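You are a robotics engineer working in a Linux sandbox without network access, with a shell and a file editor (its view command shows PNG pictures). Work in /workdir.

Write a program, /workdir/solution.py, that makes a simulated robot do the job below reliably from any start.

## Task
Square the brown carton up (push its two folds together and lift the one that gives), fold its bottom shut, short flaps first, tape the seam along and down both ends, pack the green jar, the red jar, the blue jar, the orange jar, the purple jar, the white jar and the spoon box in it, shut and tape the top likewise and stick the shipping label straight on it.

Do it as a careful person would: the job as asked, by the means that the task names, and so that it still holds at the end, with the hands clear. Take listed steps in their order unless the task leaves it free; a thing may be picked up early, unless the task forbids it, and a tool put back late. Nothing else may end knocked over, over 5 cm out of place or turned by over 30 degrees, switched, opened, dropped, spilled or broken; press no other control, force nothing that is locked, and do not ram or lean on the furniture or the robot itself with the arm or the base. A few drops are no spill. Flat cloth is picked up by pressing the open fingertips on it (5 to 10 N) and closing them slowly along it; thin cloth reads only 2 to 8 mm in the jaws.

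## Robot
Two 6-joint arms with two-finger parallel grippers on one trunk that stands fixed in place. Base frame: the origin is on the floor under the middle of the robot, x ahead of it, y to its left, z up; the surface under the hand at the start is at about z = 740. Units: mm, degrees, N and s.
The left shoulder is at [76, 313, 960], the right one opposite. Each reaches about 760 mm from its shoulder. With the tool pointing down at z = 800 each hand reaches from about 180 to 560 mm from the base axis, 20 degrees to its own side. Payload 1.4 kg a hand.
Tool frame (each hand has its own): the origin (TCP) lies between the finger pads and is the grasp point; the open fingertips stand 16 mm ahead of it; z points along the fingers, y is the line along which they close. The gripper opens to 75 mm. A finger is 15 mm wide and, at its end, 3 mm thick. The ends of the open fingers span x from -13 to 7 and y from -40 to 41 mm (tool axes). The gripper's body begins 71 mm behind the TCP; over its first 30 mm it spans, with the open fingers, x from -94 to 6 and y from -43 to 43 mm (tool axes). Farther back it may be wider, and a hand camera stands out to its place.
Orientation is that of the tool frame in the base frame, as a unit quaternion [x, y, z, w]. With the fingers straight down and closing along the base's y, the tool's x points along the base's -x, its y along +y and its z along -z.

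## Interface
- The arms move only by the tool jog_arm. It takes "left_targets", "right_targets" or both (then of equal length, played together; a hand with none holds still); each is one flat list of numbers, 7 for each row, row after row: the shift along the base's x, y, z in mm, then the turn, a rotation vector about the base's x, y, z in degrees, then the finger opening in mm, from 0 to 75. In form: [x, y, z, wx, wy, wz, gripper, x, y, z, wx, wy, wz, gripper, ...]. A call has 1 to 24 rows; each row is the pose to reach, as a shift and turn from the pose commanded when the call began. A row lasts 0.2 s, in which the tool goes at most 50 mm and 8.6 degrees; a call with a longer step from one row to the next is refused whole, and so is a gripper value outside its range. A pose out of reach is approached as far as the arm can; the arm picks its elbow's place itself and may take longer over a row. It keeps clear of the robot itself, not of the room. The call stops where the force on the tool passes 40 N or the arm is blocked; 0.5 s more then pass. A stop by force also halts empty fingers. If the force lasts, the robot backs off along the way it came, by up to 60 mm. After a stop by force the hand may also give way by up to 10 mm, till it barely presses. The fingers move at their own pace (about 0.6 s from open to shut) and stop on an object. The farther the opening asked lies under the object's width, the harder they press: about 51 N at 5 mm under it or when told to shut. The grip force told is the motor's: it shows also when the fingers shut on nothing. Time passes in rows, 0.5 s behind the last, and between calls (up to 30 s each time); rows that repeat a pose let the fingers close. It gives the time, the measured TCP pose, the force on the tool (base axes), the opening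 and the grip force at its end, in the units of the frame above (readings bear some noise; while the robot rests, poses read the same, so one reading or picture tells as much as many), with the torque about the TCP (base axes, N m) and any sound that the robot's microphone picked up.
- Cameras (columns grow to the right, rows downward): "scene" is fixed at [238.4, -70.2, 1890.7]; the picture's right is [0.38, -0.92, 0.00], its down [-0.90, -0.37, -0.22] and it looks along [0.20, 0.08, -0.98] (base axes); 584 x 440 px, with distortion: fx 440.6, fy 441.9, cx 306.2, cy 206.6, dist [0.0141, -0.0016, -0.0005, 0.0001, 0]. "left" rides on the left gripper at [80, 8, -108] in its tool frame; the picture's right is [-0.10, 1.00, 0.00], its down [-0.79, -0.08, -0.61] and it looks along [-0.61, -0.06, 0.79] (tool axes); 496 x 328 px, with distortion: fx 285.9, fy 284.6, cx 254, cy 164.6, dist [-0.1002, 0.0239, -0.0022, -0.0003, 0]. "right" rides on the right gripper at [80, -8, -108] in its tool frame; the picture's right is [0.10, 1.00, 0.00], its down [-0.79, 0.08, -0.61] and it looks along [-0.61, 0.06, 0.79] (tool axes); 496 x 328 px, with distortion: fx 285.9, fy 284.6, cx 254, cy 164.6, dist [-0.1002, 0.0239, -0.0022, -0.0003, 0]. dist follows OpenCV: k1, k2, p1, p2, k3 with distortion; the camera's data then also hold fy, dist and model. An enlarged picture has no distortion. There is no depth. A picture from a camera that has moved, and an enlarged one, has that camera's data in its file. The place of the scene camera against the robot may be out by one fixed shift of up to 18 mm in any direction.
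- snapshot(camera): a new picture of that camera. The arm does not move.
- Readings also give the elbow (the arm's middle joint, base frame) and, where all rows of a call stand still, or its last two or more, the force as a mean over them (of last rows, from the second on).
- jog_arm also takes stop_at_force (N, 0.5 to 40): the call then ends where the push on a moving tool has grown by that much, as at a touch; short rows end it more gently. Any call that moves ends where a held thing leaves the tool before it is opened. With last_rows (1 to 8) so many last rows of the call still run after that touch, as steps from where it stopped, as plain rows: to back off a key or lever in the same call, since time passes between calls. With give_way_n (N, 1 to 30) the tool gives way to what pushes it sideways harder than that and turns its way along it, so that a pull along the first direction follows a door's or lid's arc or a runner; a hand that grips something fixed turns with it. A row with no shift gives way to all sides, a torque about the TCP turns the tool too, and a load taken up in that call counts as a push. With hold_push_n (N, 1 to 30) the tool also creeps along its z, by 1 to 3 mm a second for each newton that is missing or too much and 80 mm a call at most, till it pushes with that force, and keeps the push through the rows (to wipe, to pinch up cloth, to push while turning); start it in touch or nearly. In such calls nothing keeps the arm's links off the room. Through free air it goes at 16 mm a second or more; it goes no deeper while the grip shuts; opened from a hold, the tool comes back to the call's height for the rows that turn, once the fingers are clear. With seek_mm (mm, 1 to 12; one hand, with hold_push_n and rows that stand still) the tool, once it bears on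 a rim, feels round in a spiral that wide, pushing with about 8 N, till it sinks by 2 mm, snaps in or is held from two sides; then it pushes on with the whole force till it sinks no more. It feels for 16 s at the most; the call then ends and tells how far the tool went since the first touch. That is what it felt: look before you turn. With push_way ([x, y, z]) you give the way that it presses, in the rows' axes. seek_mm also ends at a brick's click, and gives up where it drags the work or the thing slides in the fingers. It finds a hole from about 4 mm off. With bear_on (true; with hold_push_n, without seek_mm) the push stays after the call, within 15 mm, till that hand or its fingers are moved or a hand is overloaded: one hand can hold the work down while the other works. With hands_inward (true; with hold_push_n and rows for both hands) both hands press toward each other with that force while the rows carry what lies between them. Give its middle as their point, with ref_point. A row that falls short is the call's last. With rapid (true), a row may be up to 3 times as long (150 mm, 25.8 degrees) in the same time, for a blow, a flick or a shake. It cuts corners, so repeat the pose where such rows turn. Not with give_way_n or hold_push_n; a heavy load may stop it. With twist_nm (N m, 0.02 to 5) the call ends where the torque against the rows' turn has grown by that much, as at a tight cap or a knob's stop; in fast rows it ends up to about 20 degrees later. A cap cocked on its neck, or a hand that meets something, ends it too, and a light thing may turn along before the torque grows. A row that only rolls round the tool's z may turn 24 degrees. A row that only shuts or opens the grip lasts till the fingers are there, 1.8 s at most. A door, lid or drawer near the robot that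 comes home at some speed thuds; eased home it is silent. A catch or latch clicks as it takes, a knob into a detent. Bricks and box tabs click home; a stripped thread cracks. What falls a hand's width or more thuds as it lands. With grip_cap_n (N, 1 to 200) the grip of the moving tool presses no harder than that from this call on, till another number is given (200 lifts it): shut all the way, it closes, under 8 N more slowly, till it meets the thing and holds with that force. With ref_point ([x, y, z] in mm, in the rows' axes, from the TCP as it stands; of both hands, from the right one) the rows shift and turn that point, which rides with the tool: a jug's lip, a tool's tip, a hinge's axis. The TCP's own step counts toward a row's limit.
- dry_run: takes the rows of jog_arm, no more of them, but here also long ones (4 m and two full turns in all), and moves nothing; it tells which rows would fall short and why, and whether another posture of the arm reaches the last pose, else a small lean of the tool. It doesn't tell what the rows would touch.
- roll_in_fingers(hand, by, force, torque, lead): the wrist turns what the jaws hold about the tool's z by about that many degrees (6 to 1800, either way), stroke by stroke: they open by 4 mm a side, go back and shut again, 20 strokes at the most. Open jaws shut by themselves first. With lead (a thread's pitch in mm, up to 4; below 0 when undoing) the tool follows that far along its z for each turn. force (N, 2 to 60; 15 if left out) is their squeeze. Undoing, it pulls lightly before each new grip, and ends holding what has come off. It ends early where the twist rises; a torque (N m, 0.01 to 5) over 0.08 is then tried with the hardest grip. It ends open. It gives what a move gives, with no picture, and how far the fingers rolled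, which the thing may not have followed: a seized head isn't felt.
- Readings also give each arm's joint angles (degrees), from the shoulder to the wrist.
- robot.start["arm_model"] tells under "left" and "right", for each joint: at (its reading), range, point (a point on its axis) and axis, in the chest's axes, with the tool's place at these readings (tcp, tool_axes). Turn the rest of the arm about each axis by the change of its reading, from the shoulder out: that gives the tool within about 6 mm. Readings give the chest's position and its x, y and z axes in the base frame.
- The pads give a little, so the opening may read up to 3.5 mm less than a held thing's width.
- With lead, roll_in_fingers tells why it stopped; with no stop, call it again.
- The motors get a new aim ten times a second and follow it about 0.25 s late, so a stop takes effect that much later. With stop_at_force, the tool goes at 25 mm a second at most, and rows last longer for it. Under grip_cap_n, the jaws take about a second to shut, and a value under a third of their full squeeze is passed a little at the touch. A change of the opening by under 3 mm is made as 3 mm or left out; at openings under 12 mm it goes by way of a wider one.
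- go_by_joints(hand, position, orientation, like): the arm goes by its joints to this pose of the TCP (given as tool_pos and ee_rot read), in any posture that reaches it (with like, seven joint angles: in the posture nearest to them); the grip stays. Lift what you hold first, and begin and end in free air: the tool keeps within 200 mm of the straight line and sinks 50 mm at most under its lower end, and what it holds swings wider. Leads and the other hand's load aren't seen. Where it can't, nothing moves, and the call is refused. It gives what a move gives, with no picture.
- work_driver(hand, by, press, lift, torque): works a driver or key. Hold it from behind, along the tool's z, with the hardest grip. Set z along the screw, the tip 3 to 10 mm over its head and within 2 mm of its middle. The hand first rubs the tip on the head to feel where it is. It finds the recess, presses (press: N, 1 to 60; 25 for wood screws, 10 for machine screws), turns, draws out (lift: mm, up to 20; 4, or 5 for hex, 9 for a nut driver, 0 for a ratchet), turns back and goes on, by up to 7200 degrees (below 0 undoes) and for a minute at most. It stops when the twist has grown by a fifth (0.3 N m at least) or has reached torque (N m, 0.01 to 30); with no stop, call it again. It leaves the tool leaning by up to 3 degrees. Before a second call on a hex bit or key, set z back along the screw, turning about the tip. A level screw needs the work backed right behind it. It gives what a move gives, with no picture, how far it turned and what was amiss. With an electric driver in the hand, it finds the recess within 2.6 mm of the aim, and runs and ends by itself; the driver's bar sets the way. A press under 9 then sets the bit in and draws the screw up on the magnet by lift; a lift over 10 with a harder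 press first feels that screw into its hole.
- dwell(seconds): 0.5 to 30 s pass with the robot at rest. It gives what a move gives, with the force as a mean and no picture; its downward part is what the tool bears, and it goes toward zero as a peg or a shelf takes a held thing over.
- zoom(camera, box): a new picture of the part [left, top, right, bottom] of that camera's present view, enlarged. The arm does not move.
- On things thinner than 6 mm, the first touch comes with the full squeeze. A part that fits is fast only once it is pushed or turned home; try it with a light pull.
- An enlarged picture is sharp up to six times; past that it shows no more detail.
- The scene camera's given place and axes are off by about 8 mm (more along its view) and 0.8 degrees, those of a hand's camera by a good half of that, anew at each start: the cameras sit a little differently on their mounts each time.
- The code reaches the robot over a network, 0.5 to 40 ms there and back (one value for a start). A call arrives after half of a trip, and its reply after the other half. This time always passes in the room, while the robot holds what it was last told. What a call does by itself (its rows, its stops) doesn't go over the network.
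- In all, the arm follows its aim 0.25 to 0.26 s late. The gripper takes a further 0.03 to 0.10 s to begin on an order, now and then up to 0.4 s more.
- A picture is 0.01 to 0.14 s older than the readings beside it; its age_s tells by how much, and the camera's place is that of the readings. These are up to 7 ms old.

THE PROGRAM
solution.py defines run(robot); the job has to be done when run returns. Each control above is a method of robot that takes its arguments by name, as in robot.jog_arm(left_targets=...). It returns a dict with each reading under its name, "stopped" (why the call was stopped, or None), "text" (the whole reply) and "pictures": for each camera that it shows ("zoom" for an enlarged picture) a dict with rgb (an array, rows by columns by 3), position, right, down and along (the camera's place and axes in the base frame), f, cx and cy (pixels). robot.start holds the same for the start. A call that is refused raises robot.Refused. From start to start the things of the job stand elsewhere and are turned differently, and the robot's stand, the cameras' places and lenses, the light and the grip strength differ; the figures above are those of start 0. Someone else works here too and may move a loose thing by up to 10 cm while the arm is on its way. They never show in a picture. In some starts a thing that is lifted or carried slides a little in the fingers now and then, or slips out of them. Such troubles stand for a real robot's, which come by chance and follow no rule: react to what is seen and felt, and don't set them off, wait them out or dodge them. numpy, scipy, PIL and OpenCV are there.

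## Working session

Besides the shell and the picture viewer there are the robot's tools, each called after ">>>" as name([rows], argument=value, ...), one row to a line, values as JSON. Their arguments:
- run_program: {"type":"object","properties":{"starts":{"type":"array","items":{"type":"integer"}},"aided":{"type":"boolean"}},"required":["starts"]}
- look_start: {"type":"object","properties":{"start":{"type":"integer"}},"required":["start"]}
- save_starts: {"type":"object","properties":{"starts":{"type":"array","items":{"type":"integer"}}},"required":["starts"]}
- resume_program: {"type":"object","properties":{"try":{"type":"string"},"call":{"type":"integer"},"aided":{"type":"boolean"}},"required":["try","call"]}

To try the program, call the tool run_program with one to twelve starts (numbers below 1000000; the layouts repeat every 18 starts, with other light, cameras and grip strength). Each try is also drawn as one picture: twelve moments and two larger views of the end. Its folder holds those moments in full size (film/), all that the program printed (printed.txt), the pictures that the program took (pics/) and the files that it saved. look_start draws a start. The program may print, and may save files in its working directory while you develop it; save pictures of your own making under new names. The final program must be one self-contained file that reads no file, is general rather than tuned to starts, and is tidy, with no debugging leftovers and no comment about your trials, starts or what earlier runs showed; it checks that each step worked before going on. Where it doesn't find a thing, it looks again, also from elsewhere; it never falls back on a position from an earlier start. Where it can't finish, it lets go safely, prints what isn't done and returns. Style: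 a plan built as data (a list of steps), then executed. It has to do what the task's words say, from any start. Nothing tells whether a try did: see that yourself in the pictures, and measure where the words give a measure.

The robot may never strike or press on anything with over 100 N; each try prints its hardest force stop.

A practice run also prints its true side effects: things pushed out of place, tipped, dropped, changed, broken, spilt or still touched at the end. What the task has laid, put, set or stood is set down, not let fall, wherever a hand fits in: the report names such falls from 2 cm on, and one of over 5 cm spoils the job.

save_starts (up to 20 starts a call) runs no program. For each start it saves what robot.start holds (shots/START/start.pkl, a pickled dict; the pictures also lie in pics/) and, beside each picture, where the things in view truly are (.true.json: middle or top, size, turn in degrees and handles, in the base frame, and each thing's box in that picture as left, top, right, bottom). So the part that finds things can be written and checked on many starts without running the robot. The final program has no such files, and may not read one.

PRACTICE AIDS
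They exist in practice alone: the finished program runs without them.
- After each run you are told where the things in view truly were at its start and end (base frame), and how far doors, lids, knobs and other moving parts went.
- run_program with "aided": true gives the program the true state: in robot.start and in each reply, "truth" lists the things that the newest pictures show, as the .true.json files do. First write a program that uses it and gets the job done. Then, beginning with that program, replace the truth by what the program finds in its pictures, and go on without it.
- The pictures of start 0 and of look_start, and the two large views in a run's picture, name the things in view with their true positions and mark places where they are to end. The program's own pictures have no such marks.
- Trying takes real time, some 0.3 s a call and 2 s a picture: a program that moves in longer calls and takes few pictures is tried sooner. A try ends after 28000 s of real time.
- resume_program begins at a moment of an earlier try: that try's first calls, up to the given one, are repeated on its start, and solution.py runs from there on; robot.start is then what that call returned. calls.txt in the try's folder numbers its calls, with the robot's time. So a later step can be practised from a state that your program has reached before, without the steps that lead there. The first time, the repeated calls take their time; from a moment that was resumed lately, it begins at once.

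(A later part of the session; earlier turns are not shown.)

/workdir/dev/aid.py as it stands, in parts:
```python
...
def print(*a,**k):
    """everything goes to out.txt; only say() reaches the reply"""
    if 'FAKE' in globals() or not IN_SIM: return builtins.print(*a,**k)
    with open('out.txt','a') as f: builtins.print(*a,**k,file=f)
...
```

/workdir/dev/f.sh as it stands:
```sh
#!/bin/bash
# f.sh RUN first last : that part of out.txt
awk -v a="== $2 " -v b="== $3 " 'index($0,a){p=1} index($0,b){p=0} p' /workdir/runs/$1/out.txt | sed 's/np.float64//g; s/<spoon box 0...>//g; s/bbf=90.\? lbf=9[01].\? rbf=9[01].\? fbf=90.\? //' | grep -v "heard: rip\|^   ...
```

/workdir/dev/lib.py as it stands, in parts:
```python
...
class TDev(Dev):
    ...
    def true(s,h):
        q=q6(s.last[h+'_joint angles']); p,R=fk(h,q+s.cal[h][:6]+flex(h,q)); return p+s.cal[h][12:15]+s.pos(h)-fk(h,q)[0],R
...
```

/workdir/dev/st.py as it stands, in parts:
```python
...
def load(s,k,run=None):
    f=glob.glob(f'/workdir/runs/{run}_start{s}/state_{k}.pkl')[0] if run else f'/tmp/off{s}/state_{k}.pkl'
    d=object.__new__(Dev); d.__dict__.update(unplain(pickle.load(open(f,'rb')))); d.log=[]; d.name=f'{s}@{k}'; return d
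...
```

```bash
cd /workdir; W=260 dev/f.sh 064_start20 2 5; python3 - <<'E'
import json,glob
f=sorted(glob.glob('shots/*/pics/*scene*.true.json'))[:1]
print(f)
for t in json.load(open(f[0])):
    if 'spoon' in t['name'] or 'green' in t['name']: print(t)
E
cat dev/x18.py; cat /tmp/e.py | head; cat dev/ed.py
```

```text
<tape gun 0.98><label feeder 0.99>green jar 0.9 red jar 0.91 blue jar 0.83 orange jar 0.94 purple jar 0.87 white jar 0.53 == 2 feel the height of the table [call 141 t=237 real 271 cpu 35 mem 285]
friction 0.7 touch left [299.2 260.3 738.5]
friction 0.5 touch left [499.8 280.5 736.6]
friction 0.8 touch right [ 300.1 -160.   739.6]
friction 0.6 touch right [ 359.9 -159.4  739.2]
<carton 0.93>after [(739.5), (738.6), (739.4), (738.9)]
gauge[-2.8 -0.5 -0.1] gre[-0 -0] red[-0 -1] blu[-1 0] ora[0 -1] pur[1 1] whi[-0 1] spo[-1 -1] fla[2 1] gun[1 1] lab[-0 -1] yaw[ 0.4 -0.1  0.4  1.7]
== 3 square the carton up [call 215 t=327 real 342 cpu 38 mem 285]
<carton 0.95>move spoon box left Hold(lean=30, offset=-35, depth=13) 2.13 1.18 [561 325 766]
item check True [0.  0.9 0. ]
[233] ['heard: crack']
[236] held lifted [0 -1 15] t0 w 27.9
[239] held carried [-1 1 15] t0 w 27.9
[241] down |L p[569 324 754] e[0 -1 2] F[ 0.3  0.1 -2.1] w28
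square the carton up: the spoon box slipped out of the hand
     lw=2 rw=2? [398 134 742] y-88 t0
[248] ['heard: thud']
<carton 0.94>strayed 0 [261] squeezed(1,) |L p[465 236 745] e[-5 -7 2] F[ -3.6 -15.8   2.1] w0 |R p[388 -118 753] e[8 8 4] F[ 4.3 17.3 -3. ] w35
     lw=2 rw=2? [398 134 742] y-88 t0
[262] squeezed(2, 3, 4) |L p[465 239 745] e[-4 -4 2] F[ -2.6 -10.7   3.1] w0 |R p[385 -101 822] e[7 6 3] F[ 2.  11.3 -2.4] w35
     lw=30 rw=2? ltf=2 [398 134 742] y-88 t0
[263] squeezed(5, 6, 7) |L p[466 242 770] e[-3 -3 1] F[-1.  -3.3  2.9] w0 |R p[383 -71 859] e[5 -3 0] F[ 0.5  6.5 -2. ] w34
     lw=55 rw=2? ltf=3 [398 134 742] y-88 t0
[264] squeezed(8, 9) |L p[477 121 770] e[3 5 -1] F[-2.  -7.4 -0. ] w0 |R p[379 -150 882] e[-1 2 1] F[ 1.5  3.3 -2.5] w34
     lw=72 rw=2? ltf=7 [398 134 742] y-88 t0
[265] squeezed(10, 11) |L p[475 119 744] e[1 1 1] F[-1.4 -4.   0.6] w0 |R p[382 -60 890] e[4 14 7] F[ 1.5 -0.4 -5. ] w34
     lw=106 rw=2? ltf=4 [398 134 742] y-88 t0
[267] held |L p[475 119 745] e[1 1 1] F[-1.4 -4.   0.5] w0 |R p[382 -57 888] e[4 17 5] F[ 0.9 -2.4 -4.9] w33
     lw=108 rw=2? ltf=4 [398 134 742] y-88 t0
[271] over |L p[470 219 872] e[0 1 -1] F[ 0.2 -0.8 -0.3] w0 |R p[377 -8 852] e[2 3 6] F[  1.2   1.2 -12.1] w34
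     lw=135 rw=2? [398 134 742] y-88 t0
[272] released |L p[471 221 870] e[0 1 -1] F[ 0.2 -0.8 -0.3] w0 |R p[376 -120 936] e[-1 0 -2] F[-0.7 -1.6  4.2] w34
     lw=90 rw=90 [403 -6 742] y-89 t0
     lw=90 rw=90 [403 -6 742] y-89 t0
<box 0.56 skew -0>== 4 stand it bottom up [call 285 t=446 real 471 cpu 51 mem 285]
stand 1.0 1.58
carry [440 20 860] [90] {'left': 0, 'right': 2} [(1.74), (1.81)]
strayed 0 [290] carried |L p[428 132 923] e[0 -4 3] F[-0.3 -2.4  1.6] w0 |R p[426 -89 927] e[-2 7 6] F[0.2 1.  1.6] w0
     lw=104 rw=104 [379 8 838] y-96 t49
[292] carried |L p[440 132 897] e[-1 -4 6] F[ 0.2 -4.3 -0.1] w0 |R p[436 -87 905] e[-5 9 12] F[ 0.8  3.4 -2. ] w0
     lw=106 rw=106 [393 2 820] y-97 t45
<box 0.25 skew -1><box 0.59 skew -0><box 0.59 skew 0>seen [0 1 -0 4]   box [450 12 818] [85] err [-1 -0 -2] yaw -0.3     lw=90 rw=90 [445 10 742] y-95 t0
stand it bottom up: the carton did not tip over as it should
     lw=90 rw=90 [445 10 742] y-95 t0
<box 0.60 skew -0>seen [0 0 -0 0]   box [449 13 818] [85] err [-2 -0 -1] yaw -0.3     lw=90 rw=90 [445 10 742] y-95 t0
stand 1.0 1.73
carry [360 20 860] [82] {'left': 0, 'right': 2} [(1.69), (2.17)]
strayed 0 [324] carried |L p[366 130 925] e[1 -7 3] F[-0.8 -3.9  0.5] w0 |R p[334 -89 924] e[3 4 3] F[0.3 3.2 0.8] w0
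     lw=104 rw=104 [312 12 830] y-103 t43
[326] carried |L p[377 129 897] e[-0 -6 4] F[-1.1 -5.3 -1. ] w0 |R p[346 -88 899] e[2 6 6] F[0.9 1.3 0.4] w0
     lw=109 rw=109 [350 -2 799] y-102 t25
<box 0.36 skew -1><box 0.61 skew 0><box 0.61 skew 0>seen [0 -0 0 4]   box [353 16 818] [78] err [-0 -0 -0] yaw -0.6     lw=90 rw=90 [350 15 742] y-101 t0
stand it bottom up: the carton did not tip over as it should
     lw=90 rw=90 [350 15 742] y-101 t0
<box 0.62 skew 0>seen [-0 -0 0 -0]   box [354 16 818] [78] err [-0 -0 -1] yaw -0.6     lw=90 rw=90 [350 15 742] y-101 t0
stand 1.0 1.0
stand -inf 2.09
carry [400 20 818] [90] {'left': 0, 'right': 2} [(2.23), (2.23)]
strayed 0 [358] carried |L p[400 132 882] e[-1 -3 3] F[ 0.3 -3.2  1. ] w0 |R p[400 -92 881] e[-1 3 2] F[-0.4  1.7  1.8] w0
     lw=90 rw=90 [396 20 759] y-91 t0
[360] carried |L p[400 132 864] e[-1 -3 3] F[ 0.2 -3.7  0.6] w0 |R p[401 -92 865] e[0 3 4] F[-0.2  4.5  0.2] w0
     lw=90 rw=90 [397 19 742] y-90 t0
<box 0.58 skew -0>seen [-4 -2 -0 0]   box [399 20 818] [90] err [1 -0 -0] yaw 0.4     lw=90 rw=90 [396 20 742] y-90 t0
stand 1.0 1.59
carry [440 20 861] [90] {'left': 0, 'right': 2} [(1.74), (2.09)]
strayed 0 [378] carried |L p[429 132 923] e[0 -3 2] F[ 0.1 -3.7  0.7] w0 |R p[429 -92 924] e[1 4 3] F[-0.3  5.  -0. ] w0
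     lw=89 rw=89 [356 19 875] y-90 t79
[380] carried |L p[440 132 900] e[0 -3 8] F[-0.1 -8.7 -3. ] w0 |R p[442 -91 898] e[2 4 6] F[-0.5  6.9 -2.2] w0
     lw=90 rw=90 [363 19 860] y-89 t86
<box 0.57 skew 1><box 0.24 skew -2><box 0.20 skew 2>seen [0 -2 -2 1]   box [444 22 861] [90] err [-2 3 0] yaw -0.1     lw=89 rw=89 [361 20 861] y-90 t90
['shots/0/pics/000_scene.true.json']
def run(robot): go(Dev(robot))
import sys; sys.path.insert(0,'/workdir/dev')
from ed import *
sub('m_fold','''def carry_way(cell, goal):''','''def slides(cell):
    """A packed box is too heavy to lift, and spread flaps leave no hold high enough on it."""
    return bool(cell.packed) or min(cell.upper) < -25


def carry_way(cell, goal):''')
sub('m_fold',"""so they turn less than it should. A packed one is too heavy for them and slides.
""","""so they turn less than it should.
def path(f): return '/workdir/'+(f if '/' in f else f'src/{f}.py')
def sub(f,a,b,n=1):
    f=path(f); s=open(f).read(); assert s.count(a)>=1,(f,a); assert n==0 or s.count(a)==n,(f,a,s.count(a)); open(f,'w').write(s.replace(a,b))
def between(f,a,b,new):
    """replaces from the start of a up to (not including) b; b=None: to the end"""
    f=path(f); s=open(f).read(); assert s.count(a)==1,(f,a,s.count(a)); i=s.index(a); j=len(s) if b is None else s.index(b,i+1); open(f,'w').write(s[:i]+new+s[j:])Traceback (most recent call last):
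  File "<stdin>", line 5, in <module>
TypeError: string indices must be integers, not 'str'
```

```bash
cd /workdir; cat src/m_fold.py src/d_carton.py
```

```text
# ---------------------------------------------------------------------------------------------
# Squaring, turning and folding the carton
# ---------------------------------------------------------------------------------------------

# Stages of squaring: opening angle, squeezing force, slide to the right, lift of the left fold.
SQUEEZE = ((2, 0, 0, 0), (2, 19, 0, 0), (8, 19, 0, 0), (16, 17, 0, 0), (30, 13, 0, 0), (40, 9, 0, 4),
           (50, 7, 0, 14), (60, 5.5, 0, 26), (70, 4.5, 60, 28), (80, 4, 130, 28), (92, 3.5, 130, 12),
           (104, 3, 130, 0))
# Whether a squeeze opens the sleeve hangs on the heights of the fingertips; they are tried in turn.
TIP_HEIGHTS = ((0, 0), (-0.5, -1.5), (0, 1.5), (1.5, 0), (1.5, 3), (0, -3))
CAGE = 34
PRESS_SPOTS = (-100, -85, -70, -57, -33, -17, 0, 17, 33, 57, 70, 85, 100)


def inset(x):
    """How far the edge of the flat sleeve stands back at this place: the flaps are narrower."""
    return CARD * (np.abs(x) > LONG_WALL / 2)


def cage_point(angle, lean):
    """Where the lower fingertip goes: on the fold at first, later with the corner between the jaws."""
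    share = np.clip((angle - 30) / 40, 0, 1)
    rise = 0.7 + share * (CARD - CAGE * sin(lean) - 0.7)
    steep = np.maximum(angle, 70)
    return right_fold(angle) + vec(0, -share * (CARD + rise * cos(steep)) / sin(steep), rise)


Squaring = namedtuple('Squaring', 'left left_contact right over rest')
CAGE_CONTACT = vec(-3, -CAGE / 2, TIP)


def plan_square(cell):
    """Ways for both hands to open the sleeve from where it stands and to over-fold it."""
    angle, _, slide, lift = np.array(SQUEEZE, float).T
    base, angle = cell.sleeve, np.maximum(angle, cell.opened)
    slide = slide * np.clip(at(inv(cell.flat), place(base))[1] / slide[-1] + 1, 0, 1)
    bases = base @ shift(0, -slide - LONG / 2, 0) @ rot(X, atan2(lift, LONG)) @ shift(0, LONG / 2, 0)
    rest, early = base @ shift(0, -slide[-1], 0), np.clip((60 - angle) / 30, 0, 1)

    c = choices(x=PRESS_SPOTS, lean=(24, 30), late=(36, 48), out=(0, 14), spin=(0, 25, 50))
    lean = c.lean + (c.late - c.lean) * np.clip((angle - 55) / 35, 0, 1)
    attitude = rot(X, -lean) @ rot(Y, -c.out) @ rot(Z, c.spin) @ DOWN
    tip_corners = vec(np.array([-5, -5, 6, 6]), np.array([-3, 3, -3, 3]), TIP)
    tips = along(attitude[:, :1], tip_corners)
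    lead = np.exp(-tips[..., 1:2]) / np.exp(-tips[..., 1:2]).sum(1, keepdims=True)
    contact = (lead * tip_corners).sum(1, keepdims=True)
    height = np.maximum(2.8, 0.7 + along(attitude[:, :1], contact)[..., 2] - tips[..., 2].min(1, keepdims=True))
    lefts = shift(at(bases, vec(c.x, LONG / 2 - inset(c.x) * early, height)) - place(base)) @ base
    lefts = cell.options('left', lefts @ attitude @ shift(-contact), 0, np.abs(c.x + 10) / 150 + (height - 2.8) / 3,
                         without=['carton'], touched=sleeve_solids(bases, angle))
    if not lefts:
        return -np.inf, None
    left, left_x = lefts[0], c.x[lefts[0].number, 0]

    c = choices(x=PRESS_SPOTS, lean=(16, 22), out=(0, 8, 16))
    attitude = rot(X, c.lean) @ rot(Y, -c.out) @ DOWN @ shift(-CAGE_CONTACT)
    rights = bases @ shift(cage_point(angle, c.lean) + vec(c.x, inset(c.x) * early, 0)) @ attitude
    overs = rest @ shift(cage_point(vec(100, 112, 120, 128, OVERFOLD), c.lean) + vec(c.x, 0, 0)) @ attitude
    joint, free = cell.room('right', rights, CAGE, without=['carton'])
    joint = np.minimum(joint, joint_room(cell.arms['right'].joints_for(overs)).min(-1))
    cost = np.abs(c.x - left_x) / 150 + np.abs(c.x + 10) / 300 + c.out / 100 + inset(c.x) / 5
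    score, n = top(zip(merit(joint, free) - cost.ravel(), itertools.count()))
    return weakest(left.merit, score), Squaring(left.way, contact[left.number, 0], rights[n], overs[n], rest)


def square_up(cell):
    """Opens the flat sleeve, carries it clear of the goods and over-folds it so that it stays square."""
    left, right, base = cell.arms['left'], cell.arms['right'], cell.sleeve
    ways = best(plan_square(cell))
    left.contact, right.contact = ways.left_contact, CAGE_CONTACT
    line = unit(at(ways.left, left.contact) - at(ways.right, right.contact)) * np.array(SQUEEZE)[:, 1:2]
    flat = cell.opened < 15

    def stand(away, up=(0, 0)):
        return {'left': Aim(shift(along(base, away * Y) + up[0] * Z) @ ways.left[0], 0),
                'right': Aim(shift(along(base, -away * Y) + up[1] * Z) @ ways.right[0], CAGE)}

    def squeeze(*stages, up=(0, 0)):
        cell.move(speed=14, hold=1,
                  left=[Aim(shift(up[0] * Z) @ ways.left[k], 0, -line[k]) for k in stages],
                  right=[Aim(shift(up[1] * Z) @ ways.right[k], CAGE, line[k]) for k in stages])
        cell.st(f'squeezed{stages}'); cell.ang()  #dbg
        return norm(at(left.pose, left.contact) - at(right.pose, right.contact))

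    for hand, aim in stand(6 if flat else 20, (70, 70)).items():
        cell.travel(hand, aim.pose, aim.opening)
    expect_unmoved(cell)
    for _ in TIP_HEIGHTS:
        up, cell.squeezes = TIP_HEIGHTS[cell.squeezes % len(TIP_HEIGHTS)], cell.squeezes + 1
        cell.move(speed=18, hold=1, **stand(6 if flat else 20, up))
        cell.move(hold=1, **stand(-1.5, up))
        if not flat:
            break
        if 'FAKE' in globals(): break  #dbg
        if squeeze(1, up=up) - squeeze(2, 3, 4, up=up) > 0:
            expect(norm(right.push()) > 5, 'a fingertip slipped over the fold')
            break
        squeeze(3, 2, 1, 0, up=up)
    else:
        raise Trouble('the sleeve did not open')
    cell.set_sleeve(base, 30)
    for stages in ((5, 6, 7), (8, 9), (10, 11)):
        squeeze(*stages)
    cell.set_sleeve(ways.rest, 90)
    cell.move(hold=1, right=Aim(None, CAGE, line[-1] - 5 * Z))
    cell.press('right', -Z, 7, most=5)
    cell.st('held'); cell.ang()  #dbg
    cell.move(left=[Aim(shift(along(base, step)) @ ways.left[-1]) for step in ((0, 25, 30), (0, 100, 130))])
    cell.move(speed=14, right=[Aim(pose, CAGE, -4 * Z) for pose in ways.over[1:]])
    cell.press('right', -Z, 7)
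    cell.call('dwell', seconds=4)
    cell.st('over'); cell.ang()  #dbg
    cell.move(speed=14, right=[Aim(shift(0, 0, 3) @ pose) for pose in (*ways.over[-2::-1], ways.right[-2])]
              + [Aim(shift(along(base, (0, -25, 45))) @ ways.right[-2])])
    left.contact = right.contact = TIP * Z
    cell.st('released'); cell.zoom_at(place(ways.rest), 400); cell.ang()  #dbg
    cell.go_home(*HANDS)
    cell.snap('scene'); cell.ang()  #dbg


def tipping_angle(start, goal):
    return wrap(atan2(*goal[2, 1:3]) - atan2(*start[2, 1:3]))


def sinking(cell, boxes):
    """How far the box would reach into the table at these poses."""
    return TABLE - carried(boxes, box_outline(extent(cell.upper), extent(cell.lower)))[..., 2].min(-1)


def slides(cell):
    """A packed box is too heavy to lift, and spread flaps leave no hold high enough on it."""
    return bool(cell.packed) or min(cell.upper) < -25


def carry_way(cell, goal):
    """The poses of a carried box, and of the frame in which the hands pinch it.

    They pinch it where it will hang the right way up. A box that is tipped over may swing ahead between
    the fingertips, so they turn less than it should.
    """
    tipping, up, shares = tipping_angle(cell.box, goal), goal[2, :3], np.linspace(0, 1, 5)
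    rim = 5 if slides(cell) else 27 if (cell.upper if up[2] > 0 else cell.lower)[0] > 20 else 34
    pinch = shift(up * vec(0, 45, rim) + abs(up[1]) * (extent(cell.upper) - extent(cell.lower)) / 7 * Z)
    flight = blend(cell.box, shift(np.cross(Z, along(goal, X)) * tipping / 7.5) @ goal, shares)
    swung = flight @ pinch @ rot(X, tipping * shares * vec(-0.15, 0, 0.25)[:, None]) @ inv(pinch)
    flight = shift(0, 0, sinking(cell, swung).max(0) + (0 if slides(cell) else 18 - abs(tipping) / 12)) @ flight
    boxes = np.array([cell.box, *flight, goal])
    return boxes, boxes @ pinch @ rot(X, -0.15 * tipping * np.r_[0, shares, 1])


def hug_options(cell, hand, side, boxes, pinches):
    """Ways for the edge of a hand's shut fingertips to press on this wall all along a carry."""
    c = choices(spin=range(0, 360, 10), tilt=(-56, -46, -32, 32, 46, 56))
    grasp = (shift((SHORT if side in LONG_FLAPS else LONG) / 2 + CARD, 0, 0) @ rot(Y, -90) @ rot(Z, c.spin)
             @ rot(X, c.tilt) @ shift(-1, -3 * np.sign(c.tilt), -TIP))
    walls, off = pinches @ rot(Z, 90 * side), shift(18, 0, 0)
    return cell.options(hand, np.array([walls[0] @ off, *walls, walls[-1] @ off]) @ grasp, 0, without=['carton'],
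                        touched=box_solids(np.array([boxes[0], *boxes, boxes[-1]]), cell.upper, cell.lower))


def plan_carry(cell, goal):
    """The merit of a carry, and the box's way with each hand's wall and grip.

    The hands take the end walls or, if the box stays upright, the long ones; a sliding box also off the middle.
    """
    boxes, pinches = carry_way(cell, goal)
    swept = carried(boxes, box_outline(extent(cell.upper), extent(cell.lower)))
    room, plans = gap(swept, cell.solids('table', 'carton')), []
    if (room[2:] < min(8, room[0] - 2)).any():
        return -np.inf, None
    upright = min(cell.box[2, 2], goal[2, 2]) > 0.5
    for offset, pair in itertools.product((0, -45, 45)[:3 if slides(cell) else 1], (SHORT_FLAPS, LONG_FLAPS)[:1 + upright]):
        sides, spots = sides_by_hand(boxes[3], pair), pinches @ shift(along(rot(Z, 90 * pair[0]), offset * Y))
        right = hug_options(cell, 'right', sides['right'], boxes, spots)
        score, grips = cell.pair(right and hug_options(cell, 'left', sides['left'], boxes, spots), right)
        plans.append((score - max(0, 1 - room[2:].min() / 25) - abs(offset) / 200, (boxes, sides, grips)))
        if score > GOOD:
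            break
    return top(plans)


def carry(cell, goal):
    """Takes the box between the fingertips of both hands to another pose on the table."""
    way, sides, grips = best(plan_carry(cell, goal))
    print('carry', I(place(goal)), I(heading(goal)), sides, [grips[h].merit.round(2) for h in HANDS])  #dbg
    for hand in HANDS:
        cell.travel(hand, grips[hand].way[0], 0)
    expect_unmoved(cell)
    squeeze, cell.or_else = 9 if cell.packed else 7, [cell.supposed(box=goal)]
    aims = {hand: [Aim(pose, 0, -squeeze * along(box @ rot(Z, 90 * sides[hand]), X))
                   for pose, box in zip(grips[hand].way[1:], way)] for hand in HANDS}
    cell.move(speed=12, **{hand: [Aim(aims[hand][0].pose), aims[hand][0]] for hand in HANDS})
    cell.move(speed=18, hold=1, **{hand: aims[hand][1:-1] for hand in HANDS})
    cell.st('carried'); cell.snap('scene'); cell.ang()  #dbg
    cell.move(speed=10, hold=1, **{hand: aims[hand][-1] for hand in HANDS})
    cell.st('carried'); cell.snap('scene'); cell.ang()  #dbg
    cell.move(speed=15, **{hand: [Aim(pose) for pose in grips[hand].way[-2:]] for hand in HANDS})
    tipping = tipping_angle(cell.box, goal)
    mishaps = goal @ rot(X, (-tipping, tipping)) if abs(tipping) > 45 else []
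    or_else = [cell.supposed(box=shift(0, 0, sinking(cell, pose)) @ pose) for pose in mishaps]
    cell.set_box(goal)
    cell.or_else = or_else
    cell.go_home(*HANDS)


def flap_ways(box, side, angles, offset=0, face=1, opening=0, radius=48, stances=None):
    """Ways for a fingertip to push one flap through these angles, and their costs; each begins off the flap.

    It pushes on the outer face (`face` 1) or the inner one (-1). Open fingers straddle the wall.
    """
    flaps = rot(X, -np.array([angles[0], *angles], float))
    c = stances or choices(spin=range(0, 360, 180 if opening else 30), lean=range(-30, 46, 15),
                           tilt=range(-45, 46, 15), yaw=(0,))
    finger = vec(1, np.where(c.spin < 180, 1, -1), 1)
    edges = finger * (FINGER_EDGES + opening / 2 * Y)
    edges = edges if opening else np.concatenate([edges, edges * vec(1, -1, 1)], 1)
    skin = -CARD * (face > 0)
    poses = (shift(at(flaps, vec(offset, skin, radius))) @ rot(Z, c.yaw) @ rot(X, face * c.lean) @ rot(Y, c.tilt)
             @ rot(Z, c.spin) @ DOWN @ shift(-finger * vec(1, opening / 2, TIP)))
    local = at((inv(flaps) @ poses)[:, :, None], edges[:, None])
    sunk = np.where(local[..., 2] < FLAP, face * (local[..., 1] - skin), 0).max(-1)
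    back = sunk + 16 * (np.arange(len(flaps)) == 0)
    cost = norm(vec(c.lean, c.tilt, c.yaw)).ravel() / 300 + sunk.max(-1) / 60
    return hinge(box, side) @ shift(-face * back[..., None] * along(flaps, Y)) @ poses, cost


def flap_options(cell, hand, poses, opening, cost, moving, own):
    """The feasible ones of such ways, with the flaps `moving` by them, the hand's `own` among these."""
    solids = box_solids(cell.box, [moving.get(side, angle) for side, angle in enumerate(cell.upper)])[:8]
    return cell.options(hand, poses, opening, cost, without=['carton'], pushed=[solids[side] for side in own],
                        touched=[solid for side, solid in enumerate(solids) if side not in own])


def sides_by_hand(box, sides):
    """Which of two opposite flaps each hand takes."""
    left_first = place(hinge(box, sides[0]))[1] > place(hinge(box, sides[1]))[1]
    return dict(zip(HANDS, sides if left_first else sides[::-1]))


Fold = namedtuple('Fold', 'pair angles rest face opening radius')
OVERFOLD_SHORT = Fold(SHORT_FLAPS, (15, 30, 50, 70, 90, 110, 130, 145, 160), 88, 1, 62, 46)
SHUT_LONG = Fold(LONG_FLAPS, (8, 16, 25, 38, 52, 64, 77, 90), 49, 1, 0, 62)
SPREAD_SHORT = Fold(SHORT_FLAPS, (-15, -35, -55, -75, -95), -50, -1, 0, 55)
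RAISE_SHORT = Fold(SHORT_FLAPS, (-35, -15, 5, 22, 40), 4, 1, 0, 55)
TUCK_SHORT = Fold(SHORT_FLAPS, (15, 40, 65, 85, 96), 90, 1, 0, 55)


def fold_angles(cell, fold):
    """The angles of a fold, beginning where the flap stands that has the longer way."""
    behind = fold.face * min(fold.face * cell.upper[side] for side in fold.pair)
    return np.r_[behind, fold.face * np.maximum(fold.face * np.array(fold.angles), fold.face * behind + 2)]


def folded(cell, fold):
    """How the upper flaps should stand after a fold."""
    return [fold.rest if side in fold.pair else angle for side, angle in enumerate(cell.upper)]


def plan_flaps(cell, fold):
    """Ways for both hands to push two opposite flaps at once, in line with each other."""
    angles, plans = fold_angles(cell, fold), []
    moving = {side: np.r_[angles[0], angles] for side in fold.pair}
    for offset in (0, -35, 35):
        options = {}
        for hand, side in sides_by_hand(cell.box, fold.pair).items():
            poses, cost = flap_ways(cell.box, side, angles, offset if side < 2 else -offset,
                                    fold.face, fold.opening, fold.radius)
            options[hand] = flap_options(cell, hand, poses, fold.opening, cost, moving, [side])
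        score, ways = cell.pair(**options)
        plans.append((score - abs(offset) / 300, ways))
        if score > GOOD:
            break
    return top(plans)


def flap_aims(cell, side, poses, angles):
    """The aims that take a flap through these angles; a crease resists evenly once it yields."""
    angles, rest, crease = np.array(angles, float), cell.upper[side], hinge(cell.box, side)
    radius = norm(at(inv(crease) @ poses[-1], TIP * Z)[1:])
    way = np.sign(angles[-1] - angles[0])
    bent = way * np.clip(way * (angles - rest) / (13 + abs(rest) / 2), 0, 1)
    pushes = CREASE_TORQUE * (LONG if side in LONG_FLAPS else SHORT) / radius * bent
    pushes[-1] += 4 * (side in LONG_FLAPS)
    normals = along(crease @ rot(X, -angles), Y)
    return [Aim(pose, None, push * normal) for pose, push, normal in zip(poses, pushes, normals)]


def push_flaps(cell, fold):
    """Both hands push two opposite flaps and let them spring back.

    A long flap that is well ahead of the other goes first and is held down, to keep the box in place.
    """
    sides, ways, angles = sides_by_hand(cell.box, fold.pair), best(plan_flaps(cell, fold)), fold_angles(cell, fold)
    print('flaps', [ways[h].merit.round(2) for h in HANDS])  #dbg
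    for hand in HANDS:
        cell.travel(hand, ways[hand].way[0], fold.opening)
    expect_unmoved(cell)
    cell.ang('before')  #dbg
    aims = {hand: flap_aims(cell, sides[hand], ways[hand].way[1:], angles) for hand in HANDS}
    for hand in HANDS:
        if fold is SHUT_LONG and cell.upper[sides[hand]] > cell.upper[sides[OTHER[hand]]] + 30:
            cell.move(speed=14, **{hand: [*aims.pop(hand), Aim(None, None, -10 * Z)]})
            cell.st('anchor'); cell.snap('scene'); cell.ang()  #dbg
    cell.move(speed=12, hold=6, **aims)
    cell.st('pushed'); cell.snap('scene'); cell.ang()  #dbg
    back = 1 + np.flatnonzero(fold.face * (angles - fold.rest) > -15)[::-1]
    cell.move(speed=14, **{hand: [*map(Aim, ways[hand].way[back]), Aim(shift(0, 0, 60) @ ways[hand].way[back[-1]])]
                           for hand in HANDS})
    cell.set_box(upper=folded(cell, fold))
    cell.go_home(*HANDS)


# One hand can hold both short flaps: its fingertips on the far one, the roots of its fingers on the
# near one. Stages of getting there: way from the near crease, height, and the hand's lean.
BRIDGING, BRIDGE_SPAN = ((110, 3, 30), (160, 3, 30), (162, -6, 42)), 118
TRAPPED = 6


def plan_tuck(cell):
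    """Ways for one hand to bridge the short flaps, and for the other to help and then fold a long flap."""
    sides, plans = sides_by_hand(cell.box, SHORT_FLAPS), []
    angles, shutting = fold_angles(cell, TUCK_SHORT), fold_angles(cell, SHUT_LONG)
    folding = np.r_[angles[0], angles, [97] * len(BRIDGING)]
    way, height, lean = np.array(BRIDGING, float).T
    for hand, long in itertools.product(HANDS, LONG_FLAPS):
        helper, crease = OTHER[hand], hinge(cell.box, sides[hand])
        toward = np.sign(at(inv(crease), place(hinge(cell.box, long)))[0])
        c = choices(spin=(270,), lean=lean[:1], tilt=(0,), yaw=toward * np.array((-4, 0, 6, 12)))
        offset = -25 * toward - BRIDGE_SPAN * sin(c.yaw)
        poses, cost = flap_ways(cell.box, sides[hand], angles, offset, radius=55, stances=c)
        bridge = (crease @ shift(offset, way, CARD + height) @ rot(Z, c.yaw) @ rot(X, lean) @ rot(Z, c.spin)
                  @ DOWN @ shift(5, 0, -TIP))
        moving = {side: folding for side in SHORT_FLAPS}
        bridges = flap_options(cell, hand, np.concatenate([poses, bridge], 1), 0, cost, moving, SHORT_FLAPS)
        poses, cost = flap_ways(cell.box, sides[helper], angles, -32 * toward, radius=45)
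        holds = flap_options(cell, helper, poses[:, np.minimum(range(len(folding)), len(angles))], 0, cost,
                             moving, [sides[helper]])
        score, ways = cell.pair(**{hand: bridges, helper: holds})
        if ways:
            moving = {0: 90, 2: 90, long: np.r_[shutting[0], shutting]}
            poses, cost = flap_ways(cell.box, long, shutting, radius=64)
            still = cell.arms[hand].balls(ways[hand].way[-1], 0)
            apart = arms_apart(arm_balls(helper, poses[:, :TRAPPED + 1:2], 0), still).min(-1)
            cost = cost + np.where(apart > 4, np.maximum(0, 1 - apart / 25), np.inf)
            plans += [(weakest(score, push.merit), (hand, long, ways, push))
                      for push in flap_options(cell, helper, poses, 0, cost, moving, [long])[:1]]
    return top(plans)


def tuck_flaps(cell):
    """Folds the short flaps over the goods and traps them under one long flap."""
    bridger, long, ways, push = best(plan_tuck(cell))
    helper, angles = OTHER[bridger], fold_angles(cell, TUCK_SHORT)
    print('tuck', bridger, long, [w.merit.round(2) for w in (*ways.values(), push)])  #dbg
    for hand in HANDS:
        cell.travel(hand, ways[hand].way[0], 0)
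    expect_unmoved(cell)
    cell.move(speed=12, hold=1, **{hand: flap_aims(cell, side, ways[hand].way[1:], angles)
                                   for hand, side in sides_by_hand(cell.box, SHORT_FLAPS).items()})
    cell.st(); cell.snap('scene'); cell.ang()  #dbg
    cell.move(speed=12, hold=1, **{bridger: [Aim(pose, 0, -force * Z)
                                            for pose, force in zip(ways[bridger].way[-3:], (1, 1, 5))]})
    cell.st(); cell.snap('scene'); cell.ang()  #dbg
    cell.set_box(upper=folded(cell, TUCK_SHORT))
    cell.move(speed=14, **{helper: [Aim(None), Aim(shift(0, 0, 50) @ ways[helper].way[-1])]})
    cell.travel(helper, push.way[0])
    cell.st(); cell.snap('scene'); cell.ang()  #dbg
    aims = flap_aims(cell, long, push.way[1:], fold_angles(cell, SHUT_LONG))
    cell.move(speed=10, hold=1, **{helper: aims[:TRAPPED]})
    cell.st(); cell.snap('scene'); cell.ang()  #dbg
    cell.move(speed=14, **{bridger: [Aim(None), Aim(shift(0, 0, 100) @ ways[bridger].way[-1])]})
    cell.go_home(bridger)
    cell.move(speed=10, hold=6, **{helper: aims[TRAPPED:]})
    cell.st(); cell.snap('scene'); cell.ang()  #dbg
    cell.move(speed=14, **{helper: [*map(Aim, push.way[:TRAPPED - 2:-1]), Aim(shift(0, 0, 60) @ push.way[TRAPPED])]})
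    cell.set_box(upper=folded(cell, SHUT_LONG._replace(pair=[long])))
    cell.go_home(helper)


# ---------------------------------------------------------------------------------------------
# The carton's shape
# ---------------------------------------------------------------------------------------------

LONG, SHORT, CARD, FLAP = 220, 150, 3.5, 75
LONG_WALL, SHORT_WALL = 91, 84
HALF_FLAT = LONG_WALL / 2 + FLAP
FLAT_HEIGHT, FLAT_ANGLE, OVERFOLD = 12.5, 2, 134
CREASE_TORQUE = 1.55
SHORT_FLAPS, LONG_FLAPS = (0, 2), (1, 3)
UPRIGHT, SHUT = (0, 0, 0, 0), (90, 90, 90, 90)
LYING = shift(0, 0, SHORT / 2 + CARD) @ rot(Z, 90) @ rot(X, 90)


def right_fold(angle):
    """The rising fold of a sleeve that lies on a long wall, whose middle is the origin."""
    return vec(0, -LONG / 2 - SHORT * cos(angle), CARD + SHORT * sin(angle))


def sleeve_solids(base, angle):
    """The four sides, flaps included, of a lying sleeve that is opened by this angle."""
    low, top = base @ shift(0, -LONG / 2, CARD), base @ shift(right_fold(angle))
    across = shift(0, LONG, 0)
    return [block(low, (-HALF_FLAT, 0, -CARD), (HALF_FLAT, LONG, 0)),
            block(top, (-HALF_FLAT, 0, 0), (HALF_FLAT, LONG, CARD)),
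            block(low @ rot(X, -angle), (-HALF_FLAT, -SHORT, -CARD), (HALF_FLAT, 0, 0)),
            block(low @ across @ rot(X, -angle), (-HALF_FLAT, -SHORT, 0), (HALF_FLAT, 0, CARD))]


def hinge(box, side):
    """The frame of an upper flap's crease: x along it, y inward, z along the unfolded flap.

    A box's frame lies in its middle, x along the seam, z up; side 0 is the one at +x.
    """
    out, up = (SHORT, LONG_WALL) if side in LONG_FLAPS else (LONG, SHORT_WALL)
    return box @ rot(Z, 90 * side) @ shift(out / 2, 0, up / 2) @ rot(Z, 90)


def flap_solid(box, side, angle):
    half = (LONG if side in LONG_FLAPS else SHORT) / 2 - CARD
    return block(hinge(box, side) @ rot(X, -np.asarray(angle)), (-half, -CARD, 0), (half, 0, FLAP))


def wall_solid(box, side):
    half, height = (LONG / 2, LONG_WALL) if side in LONG_FLAPS else (SHORT / 2, SHORT_WALL)
    return block(hinge(box, side), (-half, -CARD, -height), (half, 0, 0))


def box_solids(box, upper=UPRIGHT, lower=UPRIGHT):
    return ([flap_solid(box, side, upper[side]) for side in range(4)]
            + [wall_solid(box, side) for side in range(4)]
            + [flap_solid(box @ rot(X, 180), side, lower[side]) for side in range(4)])


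def extent(flaps):
    """How far one end of the box, with its flaps at these angles, reaches from the middle."""
    return LONG_WALL / 2 + max(CARD, FLAP * cos(flaps[1]), FLAP * cos(flaps[3]))


def box_outline(above, below):
    """Points, as balls, all over a box that reaches this far above and below its middle."""
    grid = choices(x=np.linspace(-1, 1, 7), y=np.linspace(-1, 1, 5), z=np.linspace(-1, 1, 7))
    points = np.hstack(grid)
    x, y, z = points[(np.abs(points) == 1).any(-1)].T
    return vec(x * (LONG / 2 + CARD), y * (SHORT / 2 + CARD), (above - below + z * (above + below)) / 2, 0)
```

```bash
cd /workdir; for r in 064_start34; do W=220 dev/f.sh $r 7 8; done; W=220 dev/f.sh 064_start39 3 4
```

```text
== 7 turn it right side up [call 440 t=743 real 923 cpu 86 mem 274]
stand 1.0 1.38
carry [400 0 819] [90] {'left': 0, 'right': 2} [(2.16), (0.85)]
strayed 0 [447] carried |L p[379 105 905] e[1 -11 11] F[-0.4 -3.2 -2.4] w0 |R p[383 -101 904] e[5 15 10] F[-1.3  0.9 -1.1] w0
     lw=89? rw=89 [304 -63 890] y-64 t157
[449] carried |L p[391 103 872] e[1 -12 11] F[ 0.1 -0.5 -0.5] w0 |R p[392 -101 873] e[1 15 11] F[-0.1  0.3 -0.7] w0
     lw=89? rw=89 [303 -66 890] y-66 t157
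<box 0.30 skew 1><box 0.26 skew -0><box 0.29 skew -2><box 0.16 skew -0><box 0.17 skew -2><box 0.20 skew -2><box 0.15 skew -6><box 0.13 skew -0><box 0.23 skew -2><box 0.20 skew -1><box 0.22 skew -2><box 0.27 skew -0><box 
     lw=89? rw=89 bbf=89? lbf=90? rbf=90 fbf=90 [297 -80 887] y-73 t157
<box 0.30 skew -1><box 0.30 skew -0><box 0.25 skew -3><box 0.16 skew 0><box 0.20 skew -2><box 0.20 skew -2><box 0.07 skew -1><box 0.10 skew -4><box 0.18 skew -2><box 0.20 skew -1><box 0.22 skew -2><box 0.32 skew -0><box 
     lw=89? rw=89 bbf=88? lbf=90? rbf=90 fbf=90 [294 -80 886] y-76 t157
<box 0.34 skew 0><box 0.34 skew -2><box 0.32 skew -4><box 0.16 skew 0><box 0.17 skew -1><box 0.16 skew 1><box 0.14 skew -2><box 0.07 skew 0><box 0.05 skew -1><box 0.22 skew 2><box 0.19 skew -2><box 0.30 skew -7><box 0.13
     lw=89? rw=89 bbf=87? lbf=90? rbf=90 fbf=89 [292 -79 885] y-78 t158
<box 0.33 skew -1><box 0.32 skew -4><box 0.27 skew -5><box 0.19 skew 0><box 0.22 skew 0><box 0.24 skew -0><box 0.11 skew -2><box 0.09 skew -1><box 0.12 skew 0><box 0.22 skew 2><box 0.21 skew -4><box 0.36 skew -1><box 0.1
     lw=89? rw=89 bbf=86? lbf=90? rbf=90 fbf=89 [289 -79 884] y-80 t157
<box 0.33 skew -2><box 0.31 skew -2><box 0.30 skew -4><box 0.13 skew -2><box 0.20 skew -4><box 0.25 skew 1><box 0.09 skew -3><box 0.08 skew -0><box 0.07 skew -1><box 0.22 skew 1><box 0.17 skew -1><box 0.32 skew -2><box 0
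     lw=89? rw=89 bbf=85? lbf=90? rbf=90 fbf=88 [285 -79 882] y-82 t157
memory 274 cpu 241
== 3 square the carton up [call 233 t=337 real 379 cpu 37 mem 297]
<carton 0.85>move blue jar left Hold(lean=0, offset=0, depth=18.0) 2.19 2.19 [455 350 786]
item check True [1. 0. 0.]
[254] held lifted [1 -1 26] t0 w 45.6
[257] held carried [0 -1 27] t0 w 45.6
[259] down |L p[454 350 772] e[-1 -0 2] F[ 0.   0.6 -2.5] w46
strayed 0 [272] squeezed(1,) |L p[297 319 745] e[-2 -5 2] F[  0.4 -17.5   0.9] w0 |R p[310 -35 753] e[7 9 4] F[-1.4 18.6 -4.5] w36
     lw=2 rw=2? [268 216 742] y-95 t0
[273] squeezed(2, 3, 4) |L p[289 287 764] e[-10 -37 20] F[-0.  -0.5  0.7] w0 |R p[318 19 834] e[14 44 14] F[-0.2  1.5 -0.2] w34
     lw=3 rw=2? [266 193 742] y-95 t0
square the carton up: a fingertip slipped over the fold
     lw=3 rw=2? [266 193 742] y-95 t0
<carton 0.94><tape gun 0.98>park 16 [291 -318 769] [56]
<tape gun 0.98>gun check True [0 1 0]
[302] held lifted [-3 -1 -1][-2 -1 -2] w 21.8
[305] held carried [-3 1 -0][-1 2 -2] w 21.8
[307] down |R p[308 -293 751] e[0 0 1] F[-0.3 -0.6 -2.1] w22
<tape gun 0.96>strayed 0 [322] squeezed(1,) |L p[296 294 745] e[0 -5 2] F[  0.2 -17.6  -0.3] w0 |R p[311 -60 750] e[4 9 2] F[-1.1 17.2 -1. ] w36
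     lw=3 rw=3? [261 190 742] y-93 t0
[323] squeezed(2, 3, 4) |L p[295 297 746] e[-1 -3 3] F[ -0.5 -13.7  -1.7] w0 |R p[311 -50 813] e[3 -1 -5] F[-0.6 10.8  6. ] w36
     lw=17 rw=3? lbf=-5 [262 192 751] y-92 t7
[324] squeezed(5, 6, 7) |L p[292 281 777] e[-4 -17 8] F[0.3 0.9 1.9] w0 |R p[316 2 864] e[4 16 5] F[ 0.1 -0.4  0.9] w34
     lw=2 rw=3? [260 182 742] y-92 t0
[325] squeezed(8, 9) |L p[287 191 779] e[-1 -8 8] F[-0.1 -2.  -1.6] w0 |R p[309 -58 884] e[2 10 3] F[ 0.2 -1.   1.8] w34
     lw=2 rw=3? [260 182 742] y-92 t0
[326] squeezed(10, 11) |L p[286 193 753] e[-2 -8 10] F[-0.3 -1.2 -1.7] w0 |R p[314 17 885] e[1 8 2] F[-0.1 -0.4  0.2] w34
     lw=2 rw=3? [260 182 742] y-92 t0
[333] held |L p[286 193 753] e[-2 -8 10] F[-0.1 -0.3 -1.3] w0 |R p[314 13 875] e[1 3 -3] F[ 0.1 -0.3  0. ] w34
     lw=2 rw=3? [260 182 742] y-92 t0
[358] over |L p[297 301 873] e[1 0 -1] F[-0.2 -0.1  0.1] w0 |R p[318 66 821] e[-0 -5 -3] F[ 0.  -0.1 -0.6] w34
     lw=2 rw=3? [260 182 742] y-92 t0
[359] released |L p[298 303 870] e[1 0 -1] F[-0.2 -0.1  0.1] w0 |R p[306 -37 937] e[-0 -0 -1] F[ 0.2 -1.   2.9] w34
     lw=2 rw=3? [260 182 742] y-92 t0
     lw=2 rw=3? [260 182 742] y-92 t0
<box 0.08 skew -1><carton 0.95><carton 0.95><carton 0.42><carton 0.26><box 0.19 skew -0><carton 0.87><carton 0.88><carton 0.89><carton 0.57>square the carton up: the carton is not square
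     lw=2 rw=3? [260 182 742] y-92 t0
<box 0.09 skew 0><carton 0.84><carton 0.83><carton 0.87><carton 0.52>strayed 0 [400] squeezed(1,) |L p[300 285 746] e[-2 -6 2] F[ -0.  -16.8   1.8] w0 |R p[302 -70 754] e[7 9 3] F[-0.7 18.3 -4.4] w36
     lw=3 rw=3? [262 181 742] y-91 t0
[401] squeezed(2, 3, 4) |L p[292 256 763] e[-9 -35 20] F[-0.2 -0.6  0.8] w0 |R p[311 -17 835] e[16 42 14] F[-0.4  3.1 -3.2] w34
     lw=3 rw=3? [262 166 742] y-91 t0
square the carton up: a fingertip slipped over the fold
     lw=3 rw=3? [262 166 742] y-91 t0
<carton 0.87>strayed 0 [421] squeezed(1,) |L p[303 269 748] e[-3 -5 3] F[ -0.2 -17.8  -0.2] w0 |R p[304 -86 752] e[5 9 2] F[-0.1 16.9 -0.4] w36
     lw=3 rw=3? [264 165 743] y-91 t1
[422] squeezed(2, 3, 4) |L p[302 272 749] e[-5 -3 4] F[ -0.5 -14.4  -2.6] w0 |R p[305 -77 814] e[5 -2 -5] F[-0.2 11.2  7.4] w36
     lw=16 rw=3? lbf=-3 [264 166 751] y-90 t5
[423] squeezed(5, 6, 7) |L p[301 257 777] e[-5 -16 9] F[0.6 2.1 3.4] w0 |R p[307 -20 864] e[6 16 5] F[0.1 0.1 0.3] w34
     lw=2 rw=3? [264 157 742] y-90 t0
[424] squeezed(8, 9) |L p[302 190 779] e[-3 -9 8] F[0.3 0.2 0.7] w0 |R p[305 -55 883] e[5 11 3] F[ 0.  -1.2  2. ] w34
     lw=2 rw=3? [264 157 742] y-90 t0
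[425] squeezed(10, 11) |L p[301 194 752] e[-4 -7 9] F[ 0.3  0.  -0.4] w0 |R p[305 21 885] e[3 9 2] F[-0.2  0.2 -0.9] w34
     lw=2 rw=3? [264 157 742] y-90 t0
[432] held |L p[301 194 752] e[-4 -7 9] F[ 0.2 -0.  -0.5] w0 |R p[306 17 875] e[4 5 -2] F[ 0.   0.2 -1.5] w34
     lw=2 rw=3? [264 157 742] y-90 t0
[455] over |L p[307 301 872] e[1 -0 -1] F[-0.3  1.3  1.3] w0 |R p[302 70 822] e[-0 -5 -3] F[ 0.2  0.2 -1.3] w34
     lw=2 rw=3? [264 157 742] y-90 t0
[456] released |L p[308 303 870] e[1 -0 -1] F[-0.2  1.3  1.3] w0 |R p[298 -35 937] e[1 -1 -1] F[ 0.2 -0.9  2.1] w34
     lw=2 rw=3? [264 157 742] y-90 t0
     lw=2 rw=3? [264 157 742] y-90 t0
<box 0.06 skew 1><carton 0.93><carton 0.57><carton 0.57><carton 0.27>square the carton up: the carton is not square
     lw=2 rw=3? [264 157 742] y-90 t0
<carton 0.67>strayed 0 [489] squeezed(1,) |L p[305 218 773] e[-6 -48 28] F[-0.3 -1.1 -0.7] w0 |R p[333 -39 778] e[21 65 26] F[-0.2  2.6 -3.1] w34
     lw=2 rw=3? [265 149 742] y-91 t0
[490] squeezed(2, 3, 4) |L p[304 229 766] e[-8 -37 21] F[0.  1.4 1.3] w0 |R p[326 -39 835] e[14 44 13] F[ 0.5 -0.8  1. ] w34
     lw=2 rw=3? [265 149 742] y-91 t0
[491] squeezed(3, 2, 1, 0) |L p[311 266 745] e[-0 -0 0] F[-0.1  0.1 -0.4] w0 |R p[312 -104 753] e[0 -0 0] F[-0.1  0.1 -2.2] w34
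     lw=2 rw=3? [265 149 742] y-92 t0
[494] squeezed(1,) |L p[306 218 772] e[-6 -48 28] F[-0.3 -0.3 -0.1] w0 |R p[333 -38 771] e[21 65 25] F[-0.1  0.1  0.5] w34
     lw=4 rw=3? [261 125 742] y-92 t0
[495] squeezed(2, 3, 4) |L p[305 230 765] e[-7 -37 22] F[-0.1 -0.  -0.4] w0 |R p[327 -39 829] e[15 45 13] F[ 0.4 -0.7  1.2] w34
     lw=4 rw=3? [261 125 742] y-92 t0
[496] squeezed(3, 2, 1, 0) |L p[311 266 744] e[-0 -0 1] F[-0.4 -1.1 -2.6] w0 |R p[315 -98 749] e[3 6 3] F[-0.6 -0.6 -4.6] w34
     lw=2 rw=3? [266 120 746] y-95 t2
[499] squeezed(1,) |L p[306 219 772] e[-5 -47 29] F[-0.6 -1.6 -1.6] w0 |R p[332 -39 775] e[20 65 25] F[-0.2  1.3 -1.3] w34
     lw=2 rw=3? [259 126 742] y-92 t0
[500] squeezed(2, 3, 4) |L p[304 229 765] e[-7 -37 22] F[-0.2  0.1 -0.1] w0 |R p[327 -40 833] e[15 44 14] F[-0.2  0.6 -1.9] w34
     lw=2 rw=3? [259 126 742] y-92 t0
[501] squeezed(3, 2, 1, 0) |L p[310 266 744] e[-1 -1 1] F[-0.1 -0.  -0.6] w0 |R p[313 -103 750] e[1 1 1] F[-0.1 -0.  -2.1] w34
     lw=2 rw=3? [263 124 744] y-94 t1
[504] squeezed(1,) |L p[306 218 772] e[-6 -48 29] F[-0.5 -1.6 -1.7] w0 |R p[332 -39 773] e[20 65 25] F[-0.2  1.5 -2.1] w34
     lw=2 rw=3? [250 136 742] y-88 t0
[505] squeezed(2, 3, 4) |L p[304 230 764] e[-8 -36 21] F[-0.2  0.4 -0. ] w0 |R p[327 -39 831] e[15 44 13] F[ 0.   0.3 -1.3] w34
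     lw=2 rw=3? [250 136 742] y-88 t0
[506] squeezed(3, 2, 1, 0) |L p[312 266 743] e[0 -0 1] F[-0.3 -0.4 -1.8] w0 |R p[313 -101 749] e[1 2 1] F[-0.2 -0.7 -1.1] w34
     lw=2 rw=3? [255 133 746] y-91 t2
[509] squeezed(1,) |L p[305 219 772] e[-7 -47 29] F[-0.4 -1.8 -1.6] w0 |R p[332 -39 776] e[20 65 25] F[-0.   0.9 -1.3] w34
     lw=2 rw=3? [252 136 742] y-89 t0
[510] squeezed(2, 3, 4) |L p[304 229 765] e[-7 -37 22] F[-0.3 -0.2 -0.9] w0 |R p[327 -40 834] e[15 44 14] F[ 0.1  0.5 -1.5] w34
     lw=2 rw=3? [252 136 742] y-89 t0
[511] squeezed(3, 2, 1, 0) |L p[311 266 744] e[-1 -0 1] F[-0.  -0.1 -0.7] w0 |R p[312 -102 752] e[0 1 1] F[-0.3  0.3 -3.9] w34
     lw=2 rw=3? [253 135 742] y-90 t0
[514] squeezed(1,) |L p[305 218 774] e[-6 -48 29] F[-0.5 -1.5 -1.6] w0 |R p[333 -39 775] e[21 65 25] F[-0.2  1.4 -1.7] w34
     lw=2 rw=3? [247 140 742] y-87 t0
[515] squeezed(2, 3, 4) |L p[304 230 766] e[-7 -36 22] F[-0.3  0.1 -0.4] w0 |R p[327 -39 833] e[15 44 14] F[-0.1 -0.1 -0.5] w34
     lw=2 rw=3? [247 140 742] y-87 t0
[516] squeezed(3, 2, 1, 0) |L p[310 266 746] e[-1 -0 1] F[-0.4 -0.7 -1.9] w0 |R p[313 -102 750] e[1 2 1] F[-0.1 -0.3 -1.3] w34
     lw=2 rw=3? [249 139 744] y-88 t1
square the carton up: the sleeve did not open
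     lw=2 rw=3? [249 139 744] y-88 t1
memory 297 cpu 76
```

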